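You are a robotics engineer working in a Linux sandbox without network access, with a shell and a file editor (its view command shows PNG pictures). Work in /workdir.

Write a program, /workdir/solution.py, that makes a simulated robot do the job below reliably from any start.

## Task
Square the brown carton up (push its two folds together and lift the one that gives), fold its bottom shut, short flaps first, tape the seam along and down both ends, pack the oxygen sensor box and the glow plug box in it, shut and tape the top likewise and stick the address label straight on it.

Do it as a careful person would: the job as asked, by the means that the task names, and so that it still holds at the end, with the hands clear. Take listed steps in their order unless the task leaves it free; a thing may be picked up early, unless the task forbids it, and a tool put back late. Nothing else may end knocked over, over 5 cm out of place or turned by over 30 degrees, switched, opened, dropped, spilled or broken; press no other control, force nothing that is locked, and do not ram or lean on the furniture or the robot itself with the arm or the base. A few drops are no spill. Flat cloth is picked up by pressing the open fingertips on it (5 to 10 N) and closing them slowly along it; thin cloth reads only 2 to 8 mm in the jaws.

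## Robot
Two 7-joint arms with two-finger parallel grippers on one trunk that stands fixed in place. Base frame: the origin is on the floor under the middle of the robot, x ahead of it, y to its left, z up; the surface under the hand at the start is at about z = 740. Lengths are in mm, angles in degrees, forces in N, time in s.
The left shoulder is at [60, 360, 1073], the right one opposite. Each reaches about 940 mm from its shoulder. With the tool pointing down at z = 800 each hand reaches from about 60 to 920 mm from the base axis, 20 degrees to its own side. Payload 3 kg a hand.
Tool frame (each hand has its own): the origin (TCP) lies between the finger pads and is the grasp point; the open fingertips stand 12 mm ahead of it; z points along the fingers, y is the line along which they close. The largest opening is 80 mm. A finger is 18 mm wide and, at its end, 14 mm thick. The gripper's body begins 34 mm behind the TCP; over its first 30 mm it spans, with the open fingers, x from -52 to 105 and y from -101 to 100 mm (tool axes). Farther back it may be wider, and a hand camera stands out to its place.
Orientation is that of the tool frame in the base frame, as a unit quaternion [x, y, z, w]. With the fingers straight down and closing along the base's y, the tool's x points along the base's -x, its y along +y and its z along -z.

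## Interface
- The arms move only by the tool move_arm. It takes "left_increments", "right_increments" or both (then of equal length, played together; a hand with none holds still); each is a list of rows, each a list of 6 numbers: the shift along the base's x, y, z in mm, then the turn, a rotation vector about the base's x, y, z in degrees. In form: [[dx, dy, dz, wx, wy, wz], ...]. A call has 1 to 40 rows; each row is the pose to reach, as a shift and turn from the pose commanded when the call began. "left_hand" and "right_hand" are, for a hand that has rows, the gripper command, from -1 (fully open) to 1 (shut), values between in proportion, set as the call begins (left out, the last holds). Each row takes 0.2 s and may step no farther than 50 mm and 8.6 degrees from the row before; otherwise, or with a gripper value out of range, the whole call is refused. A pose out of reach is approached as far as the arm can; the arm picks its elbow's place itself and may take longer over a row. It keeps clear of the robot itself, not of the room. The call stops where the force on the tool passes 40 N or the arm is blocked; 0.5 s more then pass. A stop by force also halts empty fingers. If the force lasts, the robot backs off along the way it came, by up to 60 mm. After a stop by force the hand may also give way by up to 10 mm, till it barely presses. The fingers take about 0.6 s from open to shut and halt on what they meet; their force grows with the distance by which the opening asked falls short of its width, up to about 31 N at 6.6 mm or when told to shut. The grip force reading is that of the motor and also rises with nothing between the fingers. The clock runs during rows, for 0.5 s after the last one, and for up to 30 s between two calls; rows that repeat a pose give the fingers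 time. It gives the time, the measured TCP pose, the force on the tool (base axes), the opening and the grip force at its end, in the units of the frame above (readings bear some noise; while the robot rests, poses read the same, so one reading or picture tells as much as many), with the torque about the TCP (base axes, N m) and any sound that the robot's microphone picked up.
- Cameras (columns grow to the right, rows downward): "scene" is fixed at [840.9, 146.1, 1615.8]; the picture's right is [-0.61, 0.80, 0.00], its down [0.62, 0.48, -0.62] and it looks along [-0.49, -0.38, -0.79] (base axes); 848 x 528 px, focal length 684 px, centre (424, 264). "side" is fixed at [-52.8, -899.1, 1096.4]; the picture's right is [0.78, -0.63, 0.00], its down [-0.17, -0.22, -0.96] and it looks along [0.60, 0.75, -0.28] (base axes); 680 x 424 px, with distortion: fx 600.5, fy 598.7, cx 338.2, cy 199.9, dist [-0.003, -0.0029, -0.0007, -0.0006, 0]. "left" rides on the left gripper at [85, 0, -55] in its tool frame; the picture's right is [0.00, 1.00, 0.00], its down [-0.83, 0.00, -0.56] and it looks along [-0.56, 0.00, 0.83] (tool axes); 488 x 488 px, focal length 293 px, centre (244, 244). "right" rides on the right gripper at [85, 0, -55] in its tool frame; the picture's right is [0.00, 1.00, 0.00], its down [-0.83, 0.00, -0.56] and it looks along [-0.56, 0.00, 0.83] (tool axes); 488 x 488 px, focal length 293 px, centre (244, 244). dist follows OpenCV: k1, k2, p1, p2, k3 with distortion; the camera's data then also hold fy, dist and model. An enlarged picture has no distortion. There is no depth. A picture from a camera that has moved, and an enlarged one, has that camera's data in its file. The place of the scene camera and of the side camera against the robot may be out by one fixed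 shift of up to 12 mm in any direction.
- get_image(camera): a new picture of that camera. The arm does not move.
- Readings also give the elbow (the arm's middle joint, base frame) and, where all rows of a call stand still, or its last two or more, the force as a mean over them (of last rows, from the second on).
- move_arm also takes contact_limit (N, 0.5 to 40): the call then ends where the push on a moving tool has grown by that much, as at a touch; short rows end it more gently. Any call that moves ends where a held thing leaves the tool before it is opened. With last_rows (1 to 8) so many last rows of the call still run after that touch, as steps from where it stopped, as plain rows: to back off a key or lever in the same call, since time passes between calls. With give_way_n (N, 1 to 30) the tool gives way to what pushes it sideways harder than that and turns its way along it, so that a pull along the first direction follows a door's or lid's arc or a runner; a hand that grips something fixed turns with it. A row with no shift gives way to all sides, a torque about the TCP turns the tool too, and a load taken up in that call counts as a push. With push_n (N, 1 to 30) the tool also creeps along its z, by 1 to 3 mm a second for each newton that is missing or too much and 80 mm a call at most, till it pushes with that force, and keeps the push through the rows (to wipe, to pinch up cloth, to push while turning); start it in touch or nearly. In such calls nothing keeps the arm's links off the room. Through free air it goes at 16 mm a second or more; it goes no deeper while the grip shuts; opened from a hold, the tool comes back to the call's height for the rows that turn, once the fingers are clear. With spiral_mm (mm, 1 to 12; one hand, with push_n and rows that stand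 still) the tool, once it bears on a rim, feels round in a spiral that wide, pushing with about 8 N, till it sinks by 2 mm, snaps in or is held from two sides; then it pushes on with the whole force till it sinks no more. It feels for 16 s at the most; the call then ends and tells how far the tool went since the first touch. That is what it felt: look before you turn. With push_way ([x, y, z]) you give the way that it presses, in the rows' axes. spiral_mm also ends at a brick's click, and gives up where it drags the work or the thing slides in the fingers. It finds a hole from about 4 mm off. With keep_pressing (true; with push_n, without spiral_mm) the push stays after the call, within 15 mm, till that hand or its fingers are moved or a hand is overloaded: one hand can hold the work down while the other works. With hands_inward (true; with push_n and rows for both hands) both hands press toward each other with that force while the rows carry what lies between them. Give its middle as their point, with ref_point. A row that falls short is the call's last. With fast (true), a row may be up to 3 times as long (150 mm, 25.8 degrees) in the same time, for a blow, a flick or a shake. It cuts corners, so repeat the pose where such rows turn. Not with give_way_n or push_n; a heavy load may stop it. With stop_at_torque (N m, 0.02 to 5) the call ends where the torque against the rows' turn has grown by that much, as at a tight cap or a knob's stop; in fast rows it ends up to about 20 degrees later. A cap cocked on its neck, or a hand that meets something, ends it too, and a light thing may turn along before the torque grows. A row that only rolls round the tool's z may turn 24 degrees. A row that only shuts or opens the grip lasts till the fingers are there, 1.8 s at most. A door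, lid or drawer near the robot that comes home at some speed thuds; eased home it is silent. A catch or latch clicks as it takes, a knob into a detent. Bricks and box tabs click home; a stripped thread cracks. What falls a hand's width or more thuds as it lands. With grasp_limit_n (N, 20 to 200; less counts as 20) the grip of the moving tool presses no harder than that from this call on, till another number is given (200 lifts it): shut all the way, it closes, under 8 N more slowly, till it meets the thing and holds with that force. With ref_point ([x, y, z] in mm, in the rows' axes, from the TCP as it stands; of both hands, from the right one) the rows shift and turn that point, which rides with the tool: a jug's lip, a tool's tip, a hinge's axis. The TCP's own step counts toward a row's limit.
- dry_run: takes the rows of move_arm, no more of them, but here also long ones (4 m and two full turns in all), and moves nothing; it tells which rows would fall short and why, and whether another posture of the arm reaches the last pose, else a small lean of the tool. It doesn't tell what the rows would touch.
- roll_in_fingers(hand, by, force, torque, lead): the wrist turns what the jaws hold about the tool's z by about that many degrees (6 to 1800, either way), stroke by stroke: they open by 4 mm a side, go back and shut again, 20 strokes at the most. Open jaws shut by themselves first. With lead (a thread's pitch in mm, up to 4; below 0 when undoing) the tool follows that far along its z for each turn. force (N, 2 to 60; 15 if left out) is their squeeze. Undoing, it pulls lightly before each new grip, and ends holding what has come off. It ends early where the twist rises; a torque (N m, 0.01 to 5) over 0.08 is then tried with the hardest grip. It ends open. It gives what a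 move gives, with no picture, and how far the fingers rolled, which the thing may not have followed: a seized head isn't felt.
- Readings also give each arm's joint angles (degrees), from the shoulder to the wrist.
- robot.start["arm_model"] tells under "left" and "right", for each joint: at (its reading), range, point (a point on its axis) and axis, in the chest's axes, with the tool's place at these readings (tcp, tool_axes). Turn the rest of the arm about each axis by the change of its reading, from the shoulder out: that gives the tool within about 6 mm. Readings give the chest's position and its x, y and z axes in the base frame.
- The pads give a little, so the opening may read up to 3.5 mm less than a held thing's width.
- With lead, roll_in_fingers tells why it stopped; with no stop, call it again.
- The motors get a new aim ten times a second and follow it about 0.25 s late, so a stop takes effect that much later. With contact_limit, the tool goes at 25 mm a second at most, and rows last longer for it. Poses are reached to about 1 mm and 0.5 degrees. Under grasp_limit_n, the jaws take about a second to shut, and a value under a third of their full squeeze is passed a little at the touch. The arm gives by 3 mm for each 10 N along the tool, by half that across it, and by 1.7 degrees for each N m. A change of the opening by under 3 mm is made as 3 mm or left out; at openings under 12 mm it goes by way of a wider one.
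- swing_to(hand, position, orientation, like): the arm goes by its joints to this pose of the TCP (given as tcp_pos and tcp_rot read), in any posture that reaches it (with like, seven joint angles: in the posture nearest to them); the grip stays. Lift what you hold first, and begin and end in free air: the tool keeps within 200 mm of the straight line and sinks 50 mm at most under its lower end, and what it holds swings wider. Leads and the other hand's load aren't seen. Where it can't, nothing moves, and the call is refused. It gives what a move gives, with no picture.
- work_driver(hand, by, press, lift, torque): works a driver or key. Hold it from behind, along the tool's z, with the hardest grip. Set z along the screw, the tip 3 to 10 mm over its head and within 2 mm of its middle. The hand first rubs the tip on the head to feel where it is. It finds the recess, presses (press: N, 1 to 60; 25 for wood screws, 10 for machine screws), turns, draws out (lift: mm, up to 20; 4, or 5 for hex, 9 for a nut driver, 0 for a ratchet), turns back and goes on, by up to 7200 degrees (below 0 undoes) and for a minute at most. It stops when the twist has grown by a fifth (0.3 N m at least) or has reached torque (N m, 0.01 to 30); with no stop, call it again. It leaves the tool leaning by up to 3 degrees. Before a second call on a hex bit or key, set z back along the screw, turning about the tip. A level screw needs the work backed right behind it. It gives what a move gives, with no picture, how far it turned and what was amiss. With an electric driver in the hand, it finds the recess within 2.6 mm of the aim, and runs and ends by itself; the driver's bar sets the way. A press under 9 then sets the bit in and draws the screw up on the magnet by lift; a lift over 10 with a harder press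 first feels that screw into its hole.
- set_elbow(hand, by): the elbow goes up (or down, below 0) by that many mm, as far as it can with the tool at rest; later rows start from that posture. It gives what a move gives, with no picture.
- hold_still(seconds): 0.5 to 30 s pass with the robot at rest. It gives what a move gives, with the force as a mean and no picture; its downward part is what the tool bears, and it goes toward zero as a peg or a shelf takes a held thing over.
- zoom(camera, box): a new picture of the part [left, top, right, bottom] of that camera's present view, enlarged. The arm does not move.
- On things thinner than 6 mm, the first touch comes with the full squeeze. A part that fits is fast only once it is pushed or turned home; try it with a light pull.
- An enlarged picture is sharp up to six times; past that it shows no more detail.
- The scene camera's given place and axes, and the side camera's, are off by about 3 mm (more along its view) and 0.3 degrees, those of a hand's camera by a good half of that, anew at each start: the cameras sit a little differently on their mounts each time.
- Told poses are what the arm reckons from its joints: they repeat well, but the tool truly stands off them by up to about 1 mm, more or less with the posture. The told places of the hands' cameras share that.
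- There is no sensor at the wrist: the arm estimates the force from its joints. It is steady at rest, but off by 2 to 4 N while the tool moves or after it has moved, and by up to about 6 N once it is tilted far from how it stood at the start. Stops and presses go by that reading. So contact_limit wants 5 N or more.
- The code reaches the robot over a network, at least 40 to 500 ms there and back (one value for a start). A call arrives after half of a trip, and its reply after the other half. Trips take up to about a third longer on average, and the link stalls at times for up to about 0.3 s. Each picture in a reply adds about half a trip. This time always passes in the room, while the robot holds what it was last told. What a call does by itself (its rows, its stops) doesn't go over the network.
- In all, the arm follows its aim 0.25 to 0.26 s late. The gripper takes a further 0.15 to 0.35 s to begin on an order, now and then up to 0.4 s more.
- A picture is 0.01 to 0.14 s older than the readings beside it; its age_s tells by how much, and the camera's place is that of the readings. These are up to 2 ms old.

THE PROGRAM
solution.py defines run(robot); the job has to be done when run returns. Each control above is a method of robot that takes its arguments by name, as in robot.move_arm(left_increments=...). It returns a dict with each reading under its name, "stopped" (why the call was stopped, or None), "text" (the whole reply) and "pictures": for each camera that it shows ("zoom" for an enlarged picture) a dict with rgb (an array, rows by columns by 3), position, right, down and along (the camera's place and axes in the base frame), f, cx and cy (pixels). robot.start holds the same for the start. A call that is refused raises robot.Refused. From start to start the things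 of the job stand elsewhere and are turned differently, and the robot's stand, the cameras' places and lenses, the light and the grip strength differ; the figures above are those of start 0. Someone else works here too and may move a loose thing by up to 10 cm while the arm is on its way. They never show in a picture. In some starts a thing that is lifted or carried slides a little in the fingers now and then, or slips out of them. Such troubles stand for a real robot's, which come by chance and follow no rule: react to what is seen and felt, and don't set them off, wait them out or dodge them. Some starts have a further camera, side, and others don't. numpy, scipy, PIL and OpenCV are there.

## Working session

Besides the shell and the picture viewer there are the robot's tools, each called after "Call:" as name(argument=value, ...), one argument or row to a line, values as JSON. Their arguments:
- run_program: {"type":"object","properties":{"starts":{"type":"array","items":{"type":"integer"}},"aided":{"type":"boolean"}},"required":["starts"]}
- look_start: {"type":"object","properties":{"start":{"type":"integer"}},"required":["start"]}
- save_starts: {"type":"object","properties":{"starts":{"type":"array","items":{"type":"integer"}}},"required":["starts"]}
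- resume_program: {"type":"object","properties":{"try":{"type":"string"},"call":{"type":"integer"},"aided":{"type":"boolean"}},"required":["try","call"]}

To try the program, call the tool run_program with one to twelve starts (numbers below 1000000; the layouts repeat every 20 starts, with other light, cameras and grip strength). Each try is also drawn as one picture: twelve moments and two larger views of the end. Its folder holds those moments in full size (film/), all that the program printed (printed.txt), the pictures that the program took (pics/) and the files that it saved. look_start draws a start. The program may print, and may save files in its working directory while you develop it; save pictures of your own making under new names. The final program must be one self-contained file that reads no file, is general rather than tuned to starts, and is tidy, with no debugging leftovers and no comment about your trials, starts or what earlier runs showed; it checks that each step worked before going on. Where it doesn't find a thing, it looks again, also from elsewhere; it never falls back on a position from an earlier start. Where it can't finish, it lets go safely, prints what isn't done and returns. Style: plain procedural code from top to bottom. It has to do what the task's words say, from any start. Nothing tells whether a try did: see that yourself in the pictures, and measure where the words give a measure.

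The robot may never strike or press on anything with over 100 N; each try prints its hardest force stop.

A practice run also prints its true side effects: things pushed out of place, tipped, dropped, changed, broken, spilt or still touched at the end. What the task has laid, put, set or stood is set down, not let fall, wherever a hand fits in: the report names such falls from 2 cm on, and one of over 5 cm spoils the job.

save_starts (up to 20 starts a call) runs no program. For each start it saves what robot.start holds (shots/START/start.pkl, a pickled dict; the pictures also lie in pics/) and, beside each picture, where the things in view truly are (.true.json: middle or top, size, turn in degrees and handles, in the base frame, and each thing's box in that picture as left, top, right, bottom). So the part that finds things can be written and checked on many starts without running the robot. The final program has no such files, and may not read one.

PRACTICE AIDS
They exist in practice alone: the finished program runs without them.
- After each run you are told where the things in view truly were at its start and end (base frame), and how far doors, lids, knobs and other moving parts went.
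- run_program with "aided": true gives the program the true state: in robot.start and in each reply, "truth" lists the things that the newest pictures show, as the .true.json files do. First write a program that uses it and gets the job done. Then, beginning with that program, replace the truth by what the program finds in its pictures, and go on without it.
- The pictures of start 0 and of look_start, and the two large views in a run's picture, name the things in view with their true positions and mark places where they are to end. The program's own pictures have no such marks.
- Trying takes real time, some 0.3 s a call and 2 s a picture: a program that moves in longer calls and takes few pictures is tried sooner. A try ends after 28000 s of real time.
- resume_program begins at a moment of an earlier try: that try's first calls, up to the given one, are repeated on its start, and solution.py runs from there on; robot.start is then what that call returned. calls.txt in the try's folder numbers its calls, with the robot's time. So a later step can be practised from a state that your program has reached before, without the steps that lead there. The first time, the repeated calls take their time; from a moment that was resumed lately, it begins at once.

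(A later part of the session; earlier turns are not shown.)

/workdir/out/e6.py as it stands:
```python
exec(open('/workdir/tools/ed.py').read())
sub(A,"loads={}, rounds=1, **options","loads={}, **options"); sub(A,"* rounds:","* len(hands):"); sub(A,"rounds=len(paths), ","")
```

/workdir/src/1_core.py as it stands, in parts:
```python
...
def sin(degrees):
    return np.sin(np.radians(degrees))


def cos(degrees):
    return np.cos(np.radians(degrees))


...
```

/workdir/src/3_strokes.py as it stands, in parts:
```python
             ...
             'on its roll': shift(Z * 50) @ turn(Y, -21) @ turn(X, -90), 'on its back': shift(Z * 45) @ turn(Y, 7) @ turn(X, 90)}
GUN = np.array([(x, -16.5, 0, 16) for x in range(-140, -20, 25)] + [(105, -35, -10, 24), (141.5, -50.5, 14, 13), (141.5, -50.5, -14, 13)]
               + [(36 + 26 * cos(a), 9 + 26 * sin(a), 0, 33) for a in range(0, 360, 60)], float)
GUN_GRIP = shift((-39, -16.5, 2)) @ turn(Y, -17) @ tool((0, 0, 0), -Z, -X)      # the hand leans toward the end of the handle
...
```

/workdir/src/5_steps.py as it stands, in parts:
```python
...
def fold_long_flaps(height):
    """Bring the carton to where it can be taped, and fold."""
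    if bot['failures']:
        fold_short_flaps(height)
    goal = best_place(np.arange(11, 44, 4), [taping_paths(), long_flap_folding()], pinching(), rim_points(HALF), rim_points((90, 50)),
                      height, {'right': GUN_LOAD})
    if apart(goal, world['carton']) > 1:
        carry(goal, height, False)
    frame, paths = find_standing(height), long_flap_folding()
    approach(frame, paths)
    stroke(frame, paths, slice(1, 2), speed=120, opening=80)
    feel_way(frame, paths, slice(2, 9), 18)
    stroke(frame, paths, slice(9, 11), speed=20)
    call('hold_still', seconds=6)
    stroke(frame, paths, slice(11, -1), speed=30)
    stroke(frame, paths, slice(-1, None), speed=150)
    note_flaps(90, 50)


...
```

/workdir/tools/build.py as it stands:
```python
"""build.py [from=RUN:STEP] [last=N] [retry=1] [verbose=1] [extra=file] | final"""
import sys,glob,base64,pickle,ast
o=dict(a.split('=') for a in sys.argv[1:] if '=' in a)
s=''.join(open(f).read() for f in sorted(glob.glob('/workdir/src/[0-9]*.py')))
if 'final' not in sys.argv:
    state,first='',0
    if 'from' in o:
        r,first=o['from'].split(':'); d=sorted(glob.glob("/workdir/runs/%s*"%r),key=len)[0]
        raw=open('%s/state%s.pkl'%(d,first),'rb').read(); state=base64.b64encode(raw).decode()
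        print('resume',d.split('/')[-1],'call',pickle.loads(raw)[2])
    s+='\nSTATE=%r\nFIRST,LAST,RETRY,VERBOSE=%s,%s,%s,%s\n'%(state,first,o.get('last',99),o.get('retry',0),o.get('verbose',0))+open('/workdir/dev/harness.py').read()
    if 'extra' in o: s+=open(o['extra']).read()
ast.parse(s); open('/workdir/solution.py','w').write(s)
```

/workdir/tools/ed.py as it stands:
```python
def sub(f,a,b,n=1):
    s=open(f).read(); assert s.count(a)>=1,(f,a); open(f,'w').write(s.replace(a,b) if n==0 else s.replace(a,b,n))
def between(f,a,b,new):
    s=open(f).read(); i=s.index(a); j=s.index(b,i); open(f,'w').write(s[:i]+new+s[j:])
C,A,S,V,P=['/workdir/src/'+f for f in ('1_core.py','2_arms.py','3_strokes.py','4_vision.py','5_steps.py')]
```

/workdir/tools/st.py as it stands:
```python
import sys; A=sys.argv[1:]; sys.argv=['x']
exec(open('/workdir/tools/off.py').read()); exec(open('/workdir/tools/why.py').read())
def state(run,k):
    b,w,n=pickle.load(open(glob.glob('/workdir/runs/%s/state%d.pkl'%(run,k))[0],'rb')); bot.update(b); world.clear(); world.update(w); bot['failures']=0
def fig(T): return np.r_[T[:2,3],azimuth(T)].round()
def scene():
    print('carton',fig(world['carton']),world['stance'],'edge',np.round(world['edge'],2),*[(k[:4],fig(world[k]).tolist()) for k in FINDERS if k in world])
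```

```bash
cd /workdir; nproc; cat > out/e1.py <<'E'
exec(open('/workdir/tools/ed.py').read())
sub(S,"GUN = np.array([(x, -16.5, 0, 16) for x in range(-140, -20, 25)] + [(105, -35, -10, 24), (141.5, -50.5, 14, 13), (141.5, -50.5, -14, 13)]\n               + [(36 + 26 * cos(a), 9 + 26 * sin(a), 0, 33) for a in range(0, 360, 60)], float)",
"GUN = np.array([(x, -16.5, 0, 16) for x in range(-115, -20, 25)] + [(36 + 26 * cos(a), 9 + 26 * sin(a), 0, 33) for a in range(0, 360, 60)]\n               + [(-140, -16.5, 0, 30), (105, -35, -10, 24), (141.5, -50.5, 14, 13), (141.5, -50.5, -14, 13)], float)")
sub(P,"np.arange(11, 44, 4)","np.arange(12, 45, 4)")
E
python3 out/e1.py; grep -n "GUN\b" src/*.py; export OMP_NUM_THREADS=1; for l in 12 2 7 10 5 16; do (python3 out/chain.py $l > out/ch_$l.txt 2>&1 &) ; done; sleep 170; cat out/ch_*.txt
```

```text
2
src/3_strokes.py:19:GUN = np.array([(x, -16.5, 0, 16) for x in range(-115, -20, 25)] + [(36 + 26 * cos(a), 9 + 26 * sin(a), 0, 33) for a in range(0, 360, 60)]
src/3_strokes.py:23:GUN_LOAD = np.column_stack([apply(np.linalg.inv(GUN_GRIP), GUN[:, :3]), GUN[:, 3]])
```

```bash
cd /workdir; cat src/4_vision.py
```

```text
# ------------------------------------------------------------------ seeing
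# A shape is a list of convex pieces, each given by its corners. A thing is found by moving its shape
# until the outline covers the pixels of its colour.
BOXES = {'oxygen sensor box': ((130.0, 50.0, 40.0), 'blue'), 'glow plug box': ((110.0, 45.0, 35.0), 'orange')}
FEEDER_HALF = np.array([59.0, 60.0, FEEDER_HEIGHT / 2])
LEAFLET_HALF = np.array([96.5, 210.0, 132.5])
FINE = 2                              # masks are finer than pictures by this much


def project(view, points):
    d = points - view['position']
    depth = np.maximum(d @ view['along'], 20)
    return np.stack([view['cx'] + view['f'] * (d @ view['right']) / depth, view['cy'] + view['f'] * (d @ view['down']) / depth], -1)


def sight(view, pixels):
    return view['along'] + ((pixels[..., :1] - view['cx']) * view['right'] + (pixels[..., 1:] - view['cy']) * view['down']) / view['f']


def on_plane(view, pixels, z):
    rays = sight(view, pixels)
    return view['position'] + rays * (z - view['position'][2]) / np.minimum(rays[..., 2:], -0.05)


def outline(view, shape, pose, hiding=()):
    mask = np.zeros(view['seen'].shape, np.uint8)
    for pieces, shown in ((shape, 1), (hiding, 0)):
        for piece in pieces:
            pixels = (project(view, apply(pose, piece)) * FINE - 0.5) * 16
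            cv2.fillConvexPoly(mask, cv2.convexHull(pixels.clip(-2e5, 2e5).round().astype(np.int32)), shown, cv2.LINE_8, 4)
    return mask


def unhidden(view, pixels):
    """Where a hand's picture shows neither its own open fingers nor the other arm."""
    column, row = pixels[..., 0] - view['cx'], pixels[..., 1] - view['cy']
    middles, radii = arm_now(other(view['hand']))
    middles = middles - view['position']
    rays = sight(view, pixels[4::8, 4::8])
    ahead = np.maximum(rays @ middles.T / np.linalg.norm(rays, axis=2, keepdims=True), 0)
    hidden = ((middles ** 2).sum(axis=1) - ahead ** 2 < (radii + 10) ** 2).any(axis=2)
    return ((row < 64) | (np.abs(column) < 92) & (row < 215)) & (cv2.resize(hidden.astype(np.uint8), row.shape) == 0)


def balanced(view, rgb):
    """The picture's colours as shares of the bare table's, which evens out colour cast and shade."""
    x, y = view['ground'][..., 0], view['ground'][..., 1]
    near, depth = (world['edge'][0] + 20, 420) if world.get('edge') else (450, 170)
    over = view['seen'] & (x > near) & (x < near + depth) & (y > -750) & (y < 250)
    tint = np.log(rgb / rgb[..., 1:2])
    if (view['hand'], 'cast') not in bot:
        sample = tint[over]
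        blue = sample[:, 2] - sample[:, 0]
        bot[view['hand'], 'cast'] = np.median(sample[np.abs(blue - np.percentile(blue, 70)) < 0.05], axis=0)
    cast = bot[view['hand'], 'cast']
    bare = over & (np.abs(tint - cast).max(axis=2) < 0.07)
    green = rgb[..., 1]
    shade = usual = np.percentile(green[bare], 60) if bare.sum() > 2000 else 170.0
    for _ in range(3):
        weight = (bare & (green > 0.72 * shade) & (green < 1.15 * shade)).astype(np.float32)
        shade = (cv2.blur(weight * green, (241, 241)) + 0.01 * usual) / (cv2.blur(weight, (241, 241)) + 0.01)
    return (rgb / np.exp(cast) / shade[..., None]).astype(np.float32)


def photo(hand):
    """A picture of a hand's camera, with masks of its colours."""
    view = dict(call('get_image', camera=hand)['pictures'][hand], hand=hand)
    rgb = cv2.resize(cv2.GaussianBlur(view['rgb'].astype(np.float32), (0, 0), 0.7), None, fx=FINE, fy=FINE) + 1
    pixels = (np.dstack(np.mgrid[:len(rgb), :len(rgb)][::-1]) + 0.5) / FINE
    view.update(seen=unhidden(view, pixels), ground=on_plane(view, pixels, TABLE))
    hue, strength, light = cv2.split(cv2.cvtColor(balanced(view, rgb), cv2.COLOR_RGB2HSV))
    hue = (hue + 180) % 360 - 180
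    view.update(hue=hue, strength=strength, light=light, colours={
        'table': (strength < 0.12) & (light > 0.68),
        'brown': (hue > 24) & (hue < 50) & (strength > 0.22) & (light > 0.12),
        'orange': (hue > 7) & (hue < 26.5) & (strength > 0.18) & (light > 0.7),
        'red': (hue > -15) & (hue < 9) & (strength > 0.33) & (light > 0.25),
        'blue': (hue > -155) & (hue < -105) & (strength > 0.14) & (light > 0.4),
        'dark': (strength < 0.3) & (light < 0.7),
        'cream': (hue > 10) & (hue < 70) & (strength > 0.045) & (strength < 0.22) & (light > 0.8)})
    return view


def votes(view, table=-1.0, rest=0.0, **colours):
    """How much each pixel speaks for a thing: so much for each colour named, for the bare table and for the rest."""
    weight = np.where(view['colours']['table'], table, rest)
    for colour, value in colours.items():
        weight[view['colours'][colour]] = value
    return cv2.GaussianBlur((weight * view['seen']).astype(np.float32), (0, 0), 1.5)


def fit(views, weights, shape_of, guesses, steps=(), inverted=(), hiding=(), tries=3):
    """The best (x, y, azimuth, further figures of the shape) near the guesses, and the share of its outline that agrees.

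    Inverted are pieces of the shape that must not have its colour; hiding are pieces of any colour that lie over it."""
    def total(masks):
        return sum(cv2.mean(w, m)[0] * cv2.countNonZero(m) for w, m in zip(weights, masks))

    def cover(figures):
        pose, shape = place(*figures[:3]), shape_of(*figures[3:])
        masks = [outline(view, shape, pose, hiding) for view in views]
        return total(masks) - (2 * total([outline(view, inverted, pose) for view in views]) if inverted else 0), masks

    def climb(figures, scale):
        simplex = np.vstack([figures, figures + np.diag([16, 16, 8, *steps]) * scale])
        result = minimize(lambda f: -cover(f)[0], figures, method='Nelder-Mead',
                          options=dict(initial_simplex=simplex, xatol=abs(scale), fatol=np.inf, maxfev=100 * len(figures)))
        return result.fun, result.x
    starts = sorted(np.array(guesses, float), key=lambda g: -cover(g)[0])[:tries]
    figures = min((climb(g, 2) for g in starts), key=lambda c: c[0])[1]
    for scale in (-1, 0.4, -0.15):
        figures = climb(figures, scale)[1]
    score, masks = cover(figures)
    area = sum(np.count_nonzero(m[v['seen']]) for v, m in zip(views, masks))
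    spill = [w[(cv2.dilate(m, np.ones((25, 25))) > cv2.dilate(m, np.ones((7, 7)))) & v['seen']] for v, w, m in zip(views, weights, masks)]
    return figures, score / max(area, 1500) - max(0, np.mean(np.r_[np.concatenate(spill), -1] > 0.5) - 0.1)


def figures_of(frame):
    return (*frame[:2, 3], azimuth(frame))


def turned_like(figures, last):
    """The frame of a thing that looks the same after half a turn, the way round that is nearer to the last."""
    return place(*figures[:2], (figures[2] - azimuth(last) + 90) % 180 - 90 + azimuth(last))


def share(view, colour, shape, pose):
    """How much of a shape's outline has a colour."""
    mask = (outline(view, shape, pose) > 0) & view['seen']
    return np.count_nonzero(view['colours'][colour][mask]) / max(np.count_nonzero(mask), 200)


def over_table(points):
    depth = points[..., 0] - world['edge'][0] - world['edge'][1] * points[..., 1]
    return (depth > 0) & (depth < 650) & (points[..., 1] > -950) & (points[..., 1] < 450)


def blobs(view, colour, z, least):
    """The place at a height, and the hull in the picture, of each patch of a colour on the table that covers so many mm2."""
    mask = cv2.morphologyEx((view['colours'][colour] & view['seen']).astype(np.uint8), cv2.MORPH_CLOSE, np.ones((9, 9)))
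    for contour in cv2.findContours(mask, cv2.RETR_EXTERNAL, cv2.CHAIN_APPROX_NONE)[0]:
        point = on_plane(view, contour[:, 0].mean(axis=0) / FINE, TABLE + z)
        area = cv2.contourArea(contour) * ((point - view['position']) @ view['along'] / view['f'] / FINE) ** 2
        if area > least and over_table(point):
            yield point, cv2.convexHull(contour)


def patches(views, colour, z, least):
    return [point for view in views for point, hull in blobs(view, colour, z, least)]


def block(pose, low, high):
    return pose @ shift((np.array(low) + high) / 2), (np.array(high) - low) / 2


def lying_shape(angle):
    folds = [(LENGTH / 2 - a - b * cos(angle), BOARD + b * sin(angle)) for a in (0, LENGTH) for b in (0, WIDTH)]
    return [np.array([(x + BOARD * sin(angle) * dx, y, z + dz) for x, z in folds for y in (-RIM, RIM) for dx in (-1, 1) for dz in (-BOARD, BOARD)])]


def standing_shape(height, angles, skew=0.0):
    """The carton with the middle of its walls at a height; the upper flaps (+x, -x, +y, -y) are folded in by the angles."""
    shape = [corners(-HALF, HALF * (1, 1, -1))] if height < RIM else []
    for outward, hinge, angle in zip((X, -X, Y, -Y), (SHORT_HINGE, SHORT_HINGE, LONG_HINGE, LONG_HINGE), angles):
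        across = np.cross(Z, outward)
        ends = np.outer([-1, 1], across * (HALF @ np.abs(across)))
        top = outward * (HALF @ np.abs(outward)) + Z * hinge[2]
        tip = top + (Z * cos(angle) - outward * sin(angle)) * FLAP
        shape += [np.vstack([ends + top, ends + top * (1, 1, 0) - Z * height]), np.vstack([ends * 0.97 + top, ends * 0.97 + tip])]
    return [piece @ np.array([X, (sin(skew), cos(skew), 0), Z]) + Z * height for piece in shape]


def on_end_shape():
    return [apply(on_end(np.eye(4)), corners(-OPEN, HALF))]


def gun_shape(rest):
    """Handle and roll, and the steel plate where it lies over them."""
    ring = np.array([(cos(a), sin(a), 0) for a in range(0, 360, 15)]) * ROLL_RADIUS + ROLL
    pieces = corners((-153.5, -27, -15), (-24, -6, 15)), np.vstack([ring + Z * 24, ring - Z * 24])
    plate = np.array([(x, y, -29) for x, y in ((-38, 22), (66, 22), (146, -49), (140, -58), (-38, -31))])
    return [apply(GUN_RESTS[rest], piece) for piece in pieces], [apply(GUN_RESTS[rest], plate)] * (rest == 'plate up')


def find_gun(views):
    """The tape gun's frame on the table; notes which way it rests."""
    for view in views:
        colours, scale = view['colours'], (view['ground'] - view['position']) @ view['along'] / view['f'] / FINE
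        from_red = cv2.distanceTransform((~colours['red']).astype(np.uint8), cv2.DIST_L2, 3) * scale
        colours['tape'] = (colours['brown'] | colours['orange']) & (from_red < 85)
    weights = [votes(v, brown=-0.2, tape=0.3, red=1) for v in views]
    spots, fits = patches(views, 'red', 35, 700), []
    for rest in GUN_RESTS if spots else ():
        shape, plate = gun_shape(rest)
        guesses = [(*(p - turn(Z, a)[:3, :3] @ piece.mean(axis=0))[:2], a) for p in spots for a in range(0, 360, 10) for piece in shape]
        guesses += [figures_of(world['tape gun'])] if 'tape gun' in world else []
        figures, quality = fit(views, weights, lambda: shape, guesses, hiding=plate, tries=8)
        pose = place(*figures)
        agreement = sum(w[outline(v, shape, pose, plate) > 0].sum() for v, w in zip(views, weights))
        fits += [(agreement, rest, pose)] if quality > 0.4 else []
    if not fits:
        return None
    _, world['gun rest'], pose = max(fits, key=lambda f: f[0])
    parts = ((-154, -27, -29), (-18, -6, 16)), ((-18, -45, -29), (90, 63, 29)), ((90, -63, -29), (154, -10, 29))
    world['blocks']['tape gun'] = [block(pose @ GUN_RESTS[world['gun rest']], *part) for part in parts]
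    return pose


def find_box(views, name):
    size, colour = BOXES[name]
    low, high = np.multiply(size, (-0.5, -0.5, 0)), np.multiply(size, (0.5, 0.5, 1))
    guesses = [(p[0], p[1], a) for p in patches(views, colour, size[2], 400) for a in range(0, 180, 20)]
    if not guesses:
        return None
    for view in views:
        hulls = [hull for point, hull in blobs(view, colour, size[2], 300)]
        view['colours']['box'] = sum(cv2.fillConvexPoly(np.zeros(view['seen'].shape, np.uint8), hull, 1) for hull in hulls) > np.zeros_like(view['seen'])
    weights = [votes(v, rest=-0.5, box=1, red=-1) for v in views]
    figures, quality = fit(views, weights, lambda: [corners(low, high)], guesses)
    if quality < 0.5:
        return None
    world['blocks'][name] = [block(place(*figures), low, high)]
    return turned_like(figures, world.get(name, np.eye(4)))


def label_shape():
    return [corners((-LABEL_LENGTH / 2, -LABEL_WIDTH / 2, 0), (LABEL_LENGTH / 2, LABEL_WIDTH / 2, 0))]


def find_feeder(views):
    """The dark feeder round its pale label, with x pointing away from the end where the label sticks out."""
    low, high = FEEDER_HALF * (-1, -1, 0), FEEDER_HALF * (1, 1, 2)
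    label = label_shape()[0] + (LABEL_OFFSET, 0, FEEDER_HEIGHT)
    guesses = [(p[0] + x, p[1] + y, a) for p in patches(views, 'dark', 45, 4000)
               for x, y, a in itertools.product((-25, 0, 25), (-25, 0, 25), range(0, 360, 30))]
    guesses += [figures_of(world['feeder'])] if 'feeder' in world else []
    if not guesses:
        return None
    weights = [votes(v, rest=-1, dark=1) for v in views]
    figures, quality = fit(views, weights, lambda: [corners(low, high), label], guesses, inverted=[label])
    if quality < 0.5:
        return None
    pose = place(*figures)
    world['blocks']['feeder'] = [block(pose, low, high), block(pose, label.min(axis=0) - Z * 5, label.max(axis=0))]
    return pose


def find_leaflet(views):
    """The leaflet leans away from the robot."""
    x, y, z = LEAFLET_HALF
    shape = [np.array([(-x, -y, 0), (-x, y, 0), (x, -y, 2 * z), (x, y, 2 * z)])]
    weights = [votes(v, rest=-0.3, brown=0, cream=1) for v in views]
    figures, quality = fit(views, weights, lambda: shape, list(itertools.product(range(650, 1101, 75), range(-600, 101, 100), [0])))
    if quality < 0.25:
        return None
    pose = place(*figures)
    lean = pose @ shift(Z * z) @ turn(Y, np.degrees(np.arctan2(x, z)))
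    world['blocks']['leaflet'] = [block(lean, (0, -y, -np.hypot(x, z)), (40, y, np.hypot(x, z)))]
    return pose


def find_edge(views):
    """The near edge of the table as (x at y = 0, slope): the line with light beyond it and dark before it."""
    points = np.concatenate([v['ground'][v['seen']][::7] for v in views])
    light = np.concatenate([((v['light'] > 0.62) | v['colours']['brown'])[v['seen']][::7] for v in views])
    near = (points[:, 1] > -650) & (points[:, 1] < 200)
    lines = []
    for slope in np.linspace(-0.3, 0.3, 25):
        x = points[near, 0] - slope * points[near, 1]
        bright, count = (np.convolve(np.histogram(x, np.arange(100, 650, 4), weights=w)[0], np.ones(8), 'valid') for w in (light[near] * 1.0, None))
        share = (bright + 5) / (count + 10)
        step = share[8:] - share[:-8]
        lines.append((step.max(), 132 + 4 * step.argmax(), slope))
    contrast, x, slope = max(lines)
    return (x, slope) if contrast > 0.35 else None


def camera_pose(target, side, slant, distance):
    """The tool pose whose camera looks down at the target from one side, with the fingers out of the way."""
    out = np.array([cos(side), sin(side), 0])
    T = tool((0, 0, 0), -Z * cos(slant - 19) - out * sin(slant - 19), out)
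    return shift(target + (Z * cos(slant) + out * sin(slant)) * distance - T[:3, :3] @ (85, 0, -55)) @ T


def free_hands():
    return [h for h in HANDS if not bot[h, 'busy']]


def look(target, distance, again=0, slants=(20, 30), sides=((60, 100, 140, 180), (-20, -60, -100, -140))):
    """Pictures of a place by the free hands; each look again comes from other sides."""
    hands = free_hands()
    options = list(itertools.product(*[[(side + 20 * again, slant + 5 * again) for side in sides[HANDS.index(h)] for slant in slants]
                                       for h in hands]))
    def lay_out(option):
        return {h: [camera_pose(np.array(target), *way, distance + 40 * again)] for h, way in zip(hands, option)}
    take_up(np.eye(4), lay_out(easiest(options, lay_out, ignore=())), ignore=())
    if min(reading(h, 'opening') for h in hands) < 75:
        jaws(hands, 80)
    return [photo(h) for h in hands]


FINDERS = {'tape gun': find_gun, 'feeder': find_feeder, 'leaflet': find_leaflet,
           **{name: lambda views, name=name: find_box(views, name) for name in BOXES}}


def survey(*names):
    """Look over the whole table for its edge and for these things; gives the pictures."""
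    missing = list(names)
    for again in range(3):
        views = []
        for x, back in ((400, 16), (540, 8)):
            fingers = -Z * cos(back) - X * sin(back)
            take_up(np.eye(4), {h: [tool((x - 40 * again, -220 + (240 + 60 * again) * SIDE[h], 1220), fingers, -X)] for h in free_hands()})
            views += [photo(h) for h in free_hands()]
        world['edge'] = world.get('edge') or find_edge(views)
        for name in list(missing) if world['edge'] else ():
            pose = FINDERS[name](views)
            if pose is not None:
                world[name] = pose
                missing.remove(name)
        if not missing:
            return views
    raise Trouble('could not find: ' + ', '.join(missing))


def fit_carton(views, shape_of, guesses, steps):
    weights = []
    for view in views:
        mask = ((view['colours']['brown'] | view['colours']['orange']) & view['seen']).astype(np.uint8)
        if world['packed']:
            cv2.drawContours(mask, cv2.findContours(mask, cv2.RETR_EXTERNAL, cv2.CHAIN_APPROX_SIMPLE)[0], -1, 1, -1)
        view['colours']['carton'] = mask > 0
        weights.append(votes(view, rest=-0.5, carton=1))
        for name in ('tape gun', 'feeder', *BOXES):
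            for T, half in world['blocks'].get(name, ()):
                weights[-1][outline(view, [corners(-half, half)], T) > 0] *= 0.3
    return fit(views, weights, shape_of, guesses, steps)


# The ways the carton can stand: its shape, guesses at the shape's figures and first steps for them.
FLAP_GUESSES = [(0, 0, -5, -5, 0), (90, 90, -10, -10, 0), (90, 90, 50, 50, 0), (90, 90, 90, 90, 0)]
STANCES = {'lying': (lying_shape, [(2,), (30,), (60,), (90,)], [8]),
           'bottom up': (lambda *f: standing_shape(RIM, f[:4], f[4]), FLAP_GUESSES, [12, 12, 12, 12, 6]),
           'on end': (on_end_shape, [()], []),
           'upright': (lambda *f: standing_shape(HALF[2], f[:4], f[4]), FLAP_GUESSES, [12, 12, 12, 12, 6]),
           'shut': (lambda: standing_shape(HALF[2], [90] * 4), [()], [])}


def find_carton(*stances):
    """Look for the carton where it should be, then all about; notes which way it stands and gives its frame on the table."""
    misses = 0
    for _ in range(5):
        last, (middle, half) = world['carton'], world['blocks']['carton'][0]
        slants = (20, 30) if half[2] < 20 else (42, 50) if stances == ('lying',) else (30, 42)
        views = look(middle[:3, 3], min(3 * np.linalg.norm(half), 600), misses % 3, slants) if misses != 2 else survey()
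        places = [figures_of(last)]
        places += [(*p[:2], azimuth(last) + a) for p in patches(views, 'brown', half[2], 15000) for a in (-60, -30, 0, 30, 60, 90)]
        fits = []
        for stance in stances:
            shape_of, guesses, steps = STANCES[stance]
            fits.append((*fit_carton(views, shape_of, [(*p, *g) for p in places for g in guesses], steps), stance))
        found, quality, stance = max(fits, key=lambda f: f[1])
        if quality < 0.78:
            misses += 1
            continue
        note_carton(turned_like(found, last), stance, *found[3:])
        if np.linalg.norm(world['blocks']['carton'][0][0][:3, 3] - middle[:3, 3]) < 70:
            return world['carton']
    raise Trouble('the carton does not look as it should')


def note_carton(frame, stance, *figures):
    points = np.vstack(STANCES[stance][0](*figures))
    world.update(carton=frame, stance=stance, figures=figures)
    world['blocks']['carton'] = [block(frame, points.min(axis=0), points.max(axis=0))]


def carton_has_moved(view):
    """Whether bare table shows well within the outline that the carton should have."""
    mask = outline(view, STANCES[world['stance']][0](*world['figures']), world['carton'])
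    inside = (cv2.erode(mask, np.ones((31, 31))) > 0) & view['seen']
    return np.count_nonzero(view['colours']['table'] & inside) > 0.05 * np.count_nonzero(inside) + 2000


def colours_at(view, frame, x, y, z):
    pixels = project(view, apply(frame, np.stack(np.broadcast_arrays(x, y, z), axis=-1))).astype(np.float32)
    return cv2.remap(cv2.GaussianBlur(view['rgb'].astype(np.float32), (0, 0), 1.5), pixels - 0.5, None, cv2.INTER_LINEAR) + 1


def tape_contrast(view, frame, along):
    """How much the colour on both sides of the seam differs from the board farther out, at places along it and on down the ends."""
    s, y = np.meshgrid(along, (-8, 8, -52, 52), indexing='ij')
    x = s.clip(-HALF[0], HALF[0])
    rgb = colours_at(view, frame, x, y, HALF[2] - np.abs(s - x))
    tint = np.log(rgb / rgb[..., 1:2])
    contrast = np.linalg.norm(tint[:, :2] - tint[:, 2:].mean(axis=1, keepdims=True), axis=2).min(axis=1)
    facing = np.sign(along) * ((view['position'] - frame[:3, 3]) @ frame[:3, 0]) > HALF[0] + 40
    return contrast * ((np.abs(along) < HALF[0]) | facing)


def is_taped(frame):
    """Whether tape shows all along the seam and down both ends, in pictures from either end."""
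    sides = azimuth(frame) + np.array([(15, 30, 45), (195, 210, 225)])
    views = look(apply(frame, Z * HALF[2]), 380, slants=(42, 50), sides=sides)
    top, first, last = (np.max([tape_contrast(view, frame, along) for view in views], axis=0)
                        for along in (np.arange(-110, 111, 5), HALF[0] + np.arange(12, 30, 3), -HALF[0] - np.arange(12, 30, 3)))
    return min(top.min(), np.median(first), np.median(last)) > 0.035


def label_is_on(view, feeder):
    """The label is far brighter than the top of the feeder beyond it."""
    green = colours_at(view, feeder, *np.meshgrid((-30, -15, 0, 15, 45), range(-30, 31, 10)), FEEDER_HEIGHT)[..., 1]
    return np.median(green[:, :-1]) > 1.5 * np.median(green[:, -1])


def find_label(views, frame):
    """The label on the top of the shut carton, in the carton's frame."""
    label = raised(np.eye(4), 2 * HALF[2])
    weights = []
    for view in views:
        top = outline(view, [corners(-HALF * (1, 1, -1), HALF)], frame)
        weights.append(np.where(top > 0, votes(view, table=1, rest=0.3, cream=1, brown=-1, orange=-1, red=-1), -1).astype(np.float32))
    figures, quality = fit(views, weights, lambda: [apply(label, label_shape()[0])], [figures_of(frame @ shift(LABEL_PLACE))])
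    return np.linalg.solve(frame, place(*figures, 2 * HALF[2])) if quality > 0.4 else None
```

```bash
cd /workdir; sleep 240; cat out/ch_*.txt
```

```text
10 sq(420,-242,90)1/0/1 ROOM4,29 up(460,-180,80)1 sh(460,-180,80)0/0 TAPE(450,-155,41)4/0 END(460,-180,10)0/1/1/4 ROOM10,44 sh(520,-230,53)0/2/0 o22,0:0 g22,0:0 TAPE(520,-230,31)1/0 lab(520,-230,31)1/0 
12 sq(400,-255,92)2/0/3 up(390,-305,66)1 sh(480,-255,50)1/0 TAPE(430,-205,39)2/0 END(470,-268,0)1/4/1/5 ROOM5,78 sh(480,-280,57)0/1/0 o22,0:0 g-22,0:0 TAPE(470,-268,39)1/0 lab(500,-280,40)1/0 
16 sq(400,-105,107)1/0/3 up(390,-205,80)1 sh(390,-205,80)1/1 TAPE(480,-93,39)1/0 END(460,-93,20)0/1/2/2 sh(500,-105,50)0/2/0 o16,0:3 g-22,18:1 TAPE(500,-105,41)1/0 lab(500,-105,47)1/0 
2 sq(340,-230,103)11/1/4 up(390,-317,66)5 sh(450,-317,63)1/1 TAPE(430,-230,37)2/0 END(460,-292,2)1/26/12/3 ROOM4,77 sh(480,-280,57)0/1/0 ROOM11,32 o-22,0:0 g22,0:0 TAPE(480,-293,31)1/0 lab(500,-293,38)1/0 
5 sq(400,-205,105)1/0/3 up(350,-268,70)1 sh(490,-217,50)0/0 TAPE(430,-205,39)2/0 END(460,-180,10)0/1/1/4 sh(500,-243,52)0/2/0 o-36,0:0 g22,0:0 TAPE(500,-242,37)1/0 lab(500,-242,37)1/0 
7 sq(410,-255,103)1/0/3 up(340,-305,66)1 sh(490,-243,50)0/0 TAPE(430,-230,37)2/0 END(470,-217,8)1/4/1/1 sh(500,-255,52)0/2/0 o22,0:0 g22,0:0 TAPE(500,-255,35)1/0 lab(500,-255,35)1/0 
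```

```bash
cd /workdir; python3 tools/build.py retry=1 verbose=1
```

```text
(no output)
```

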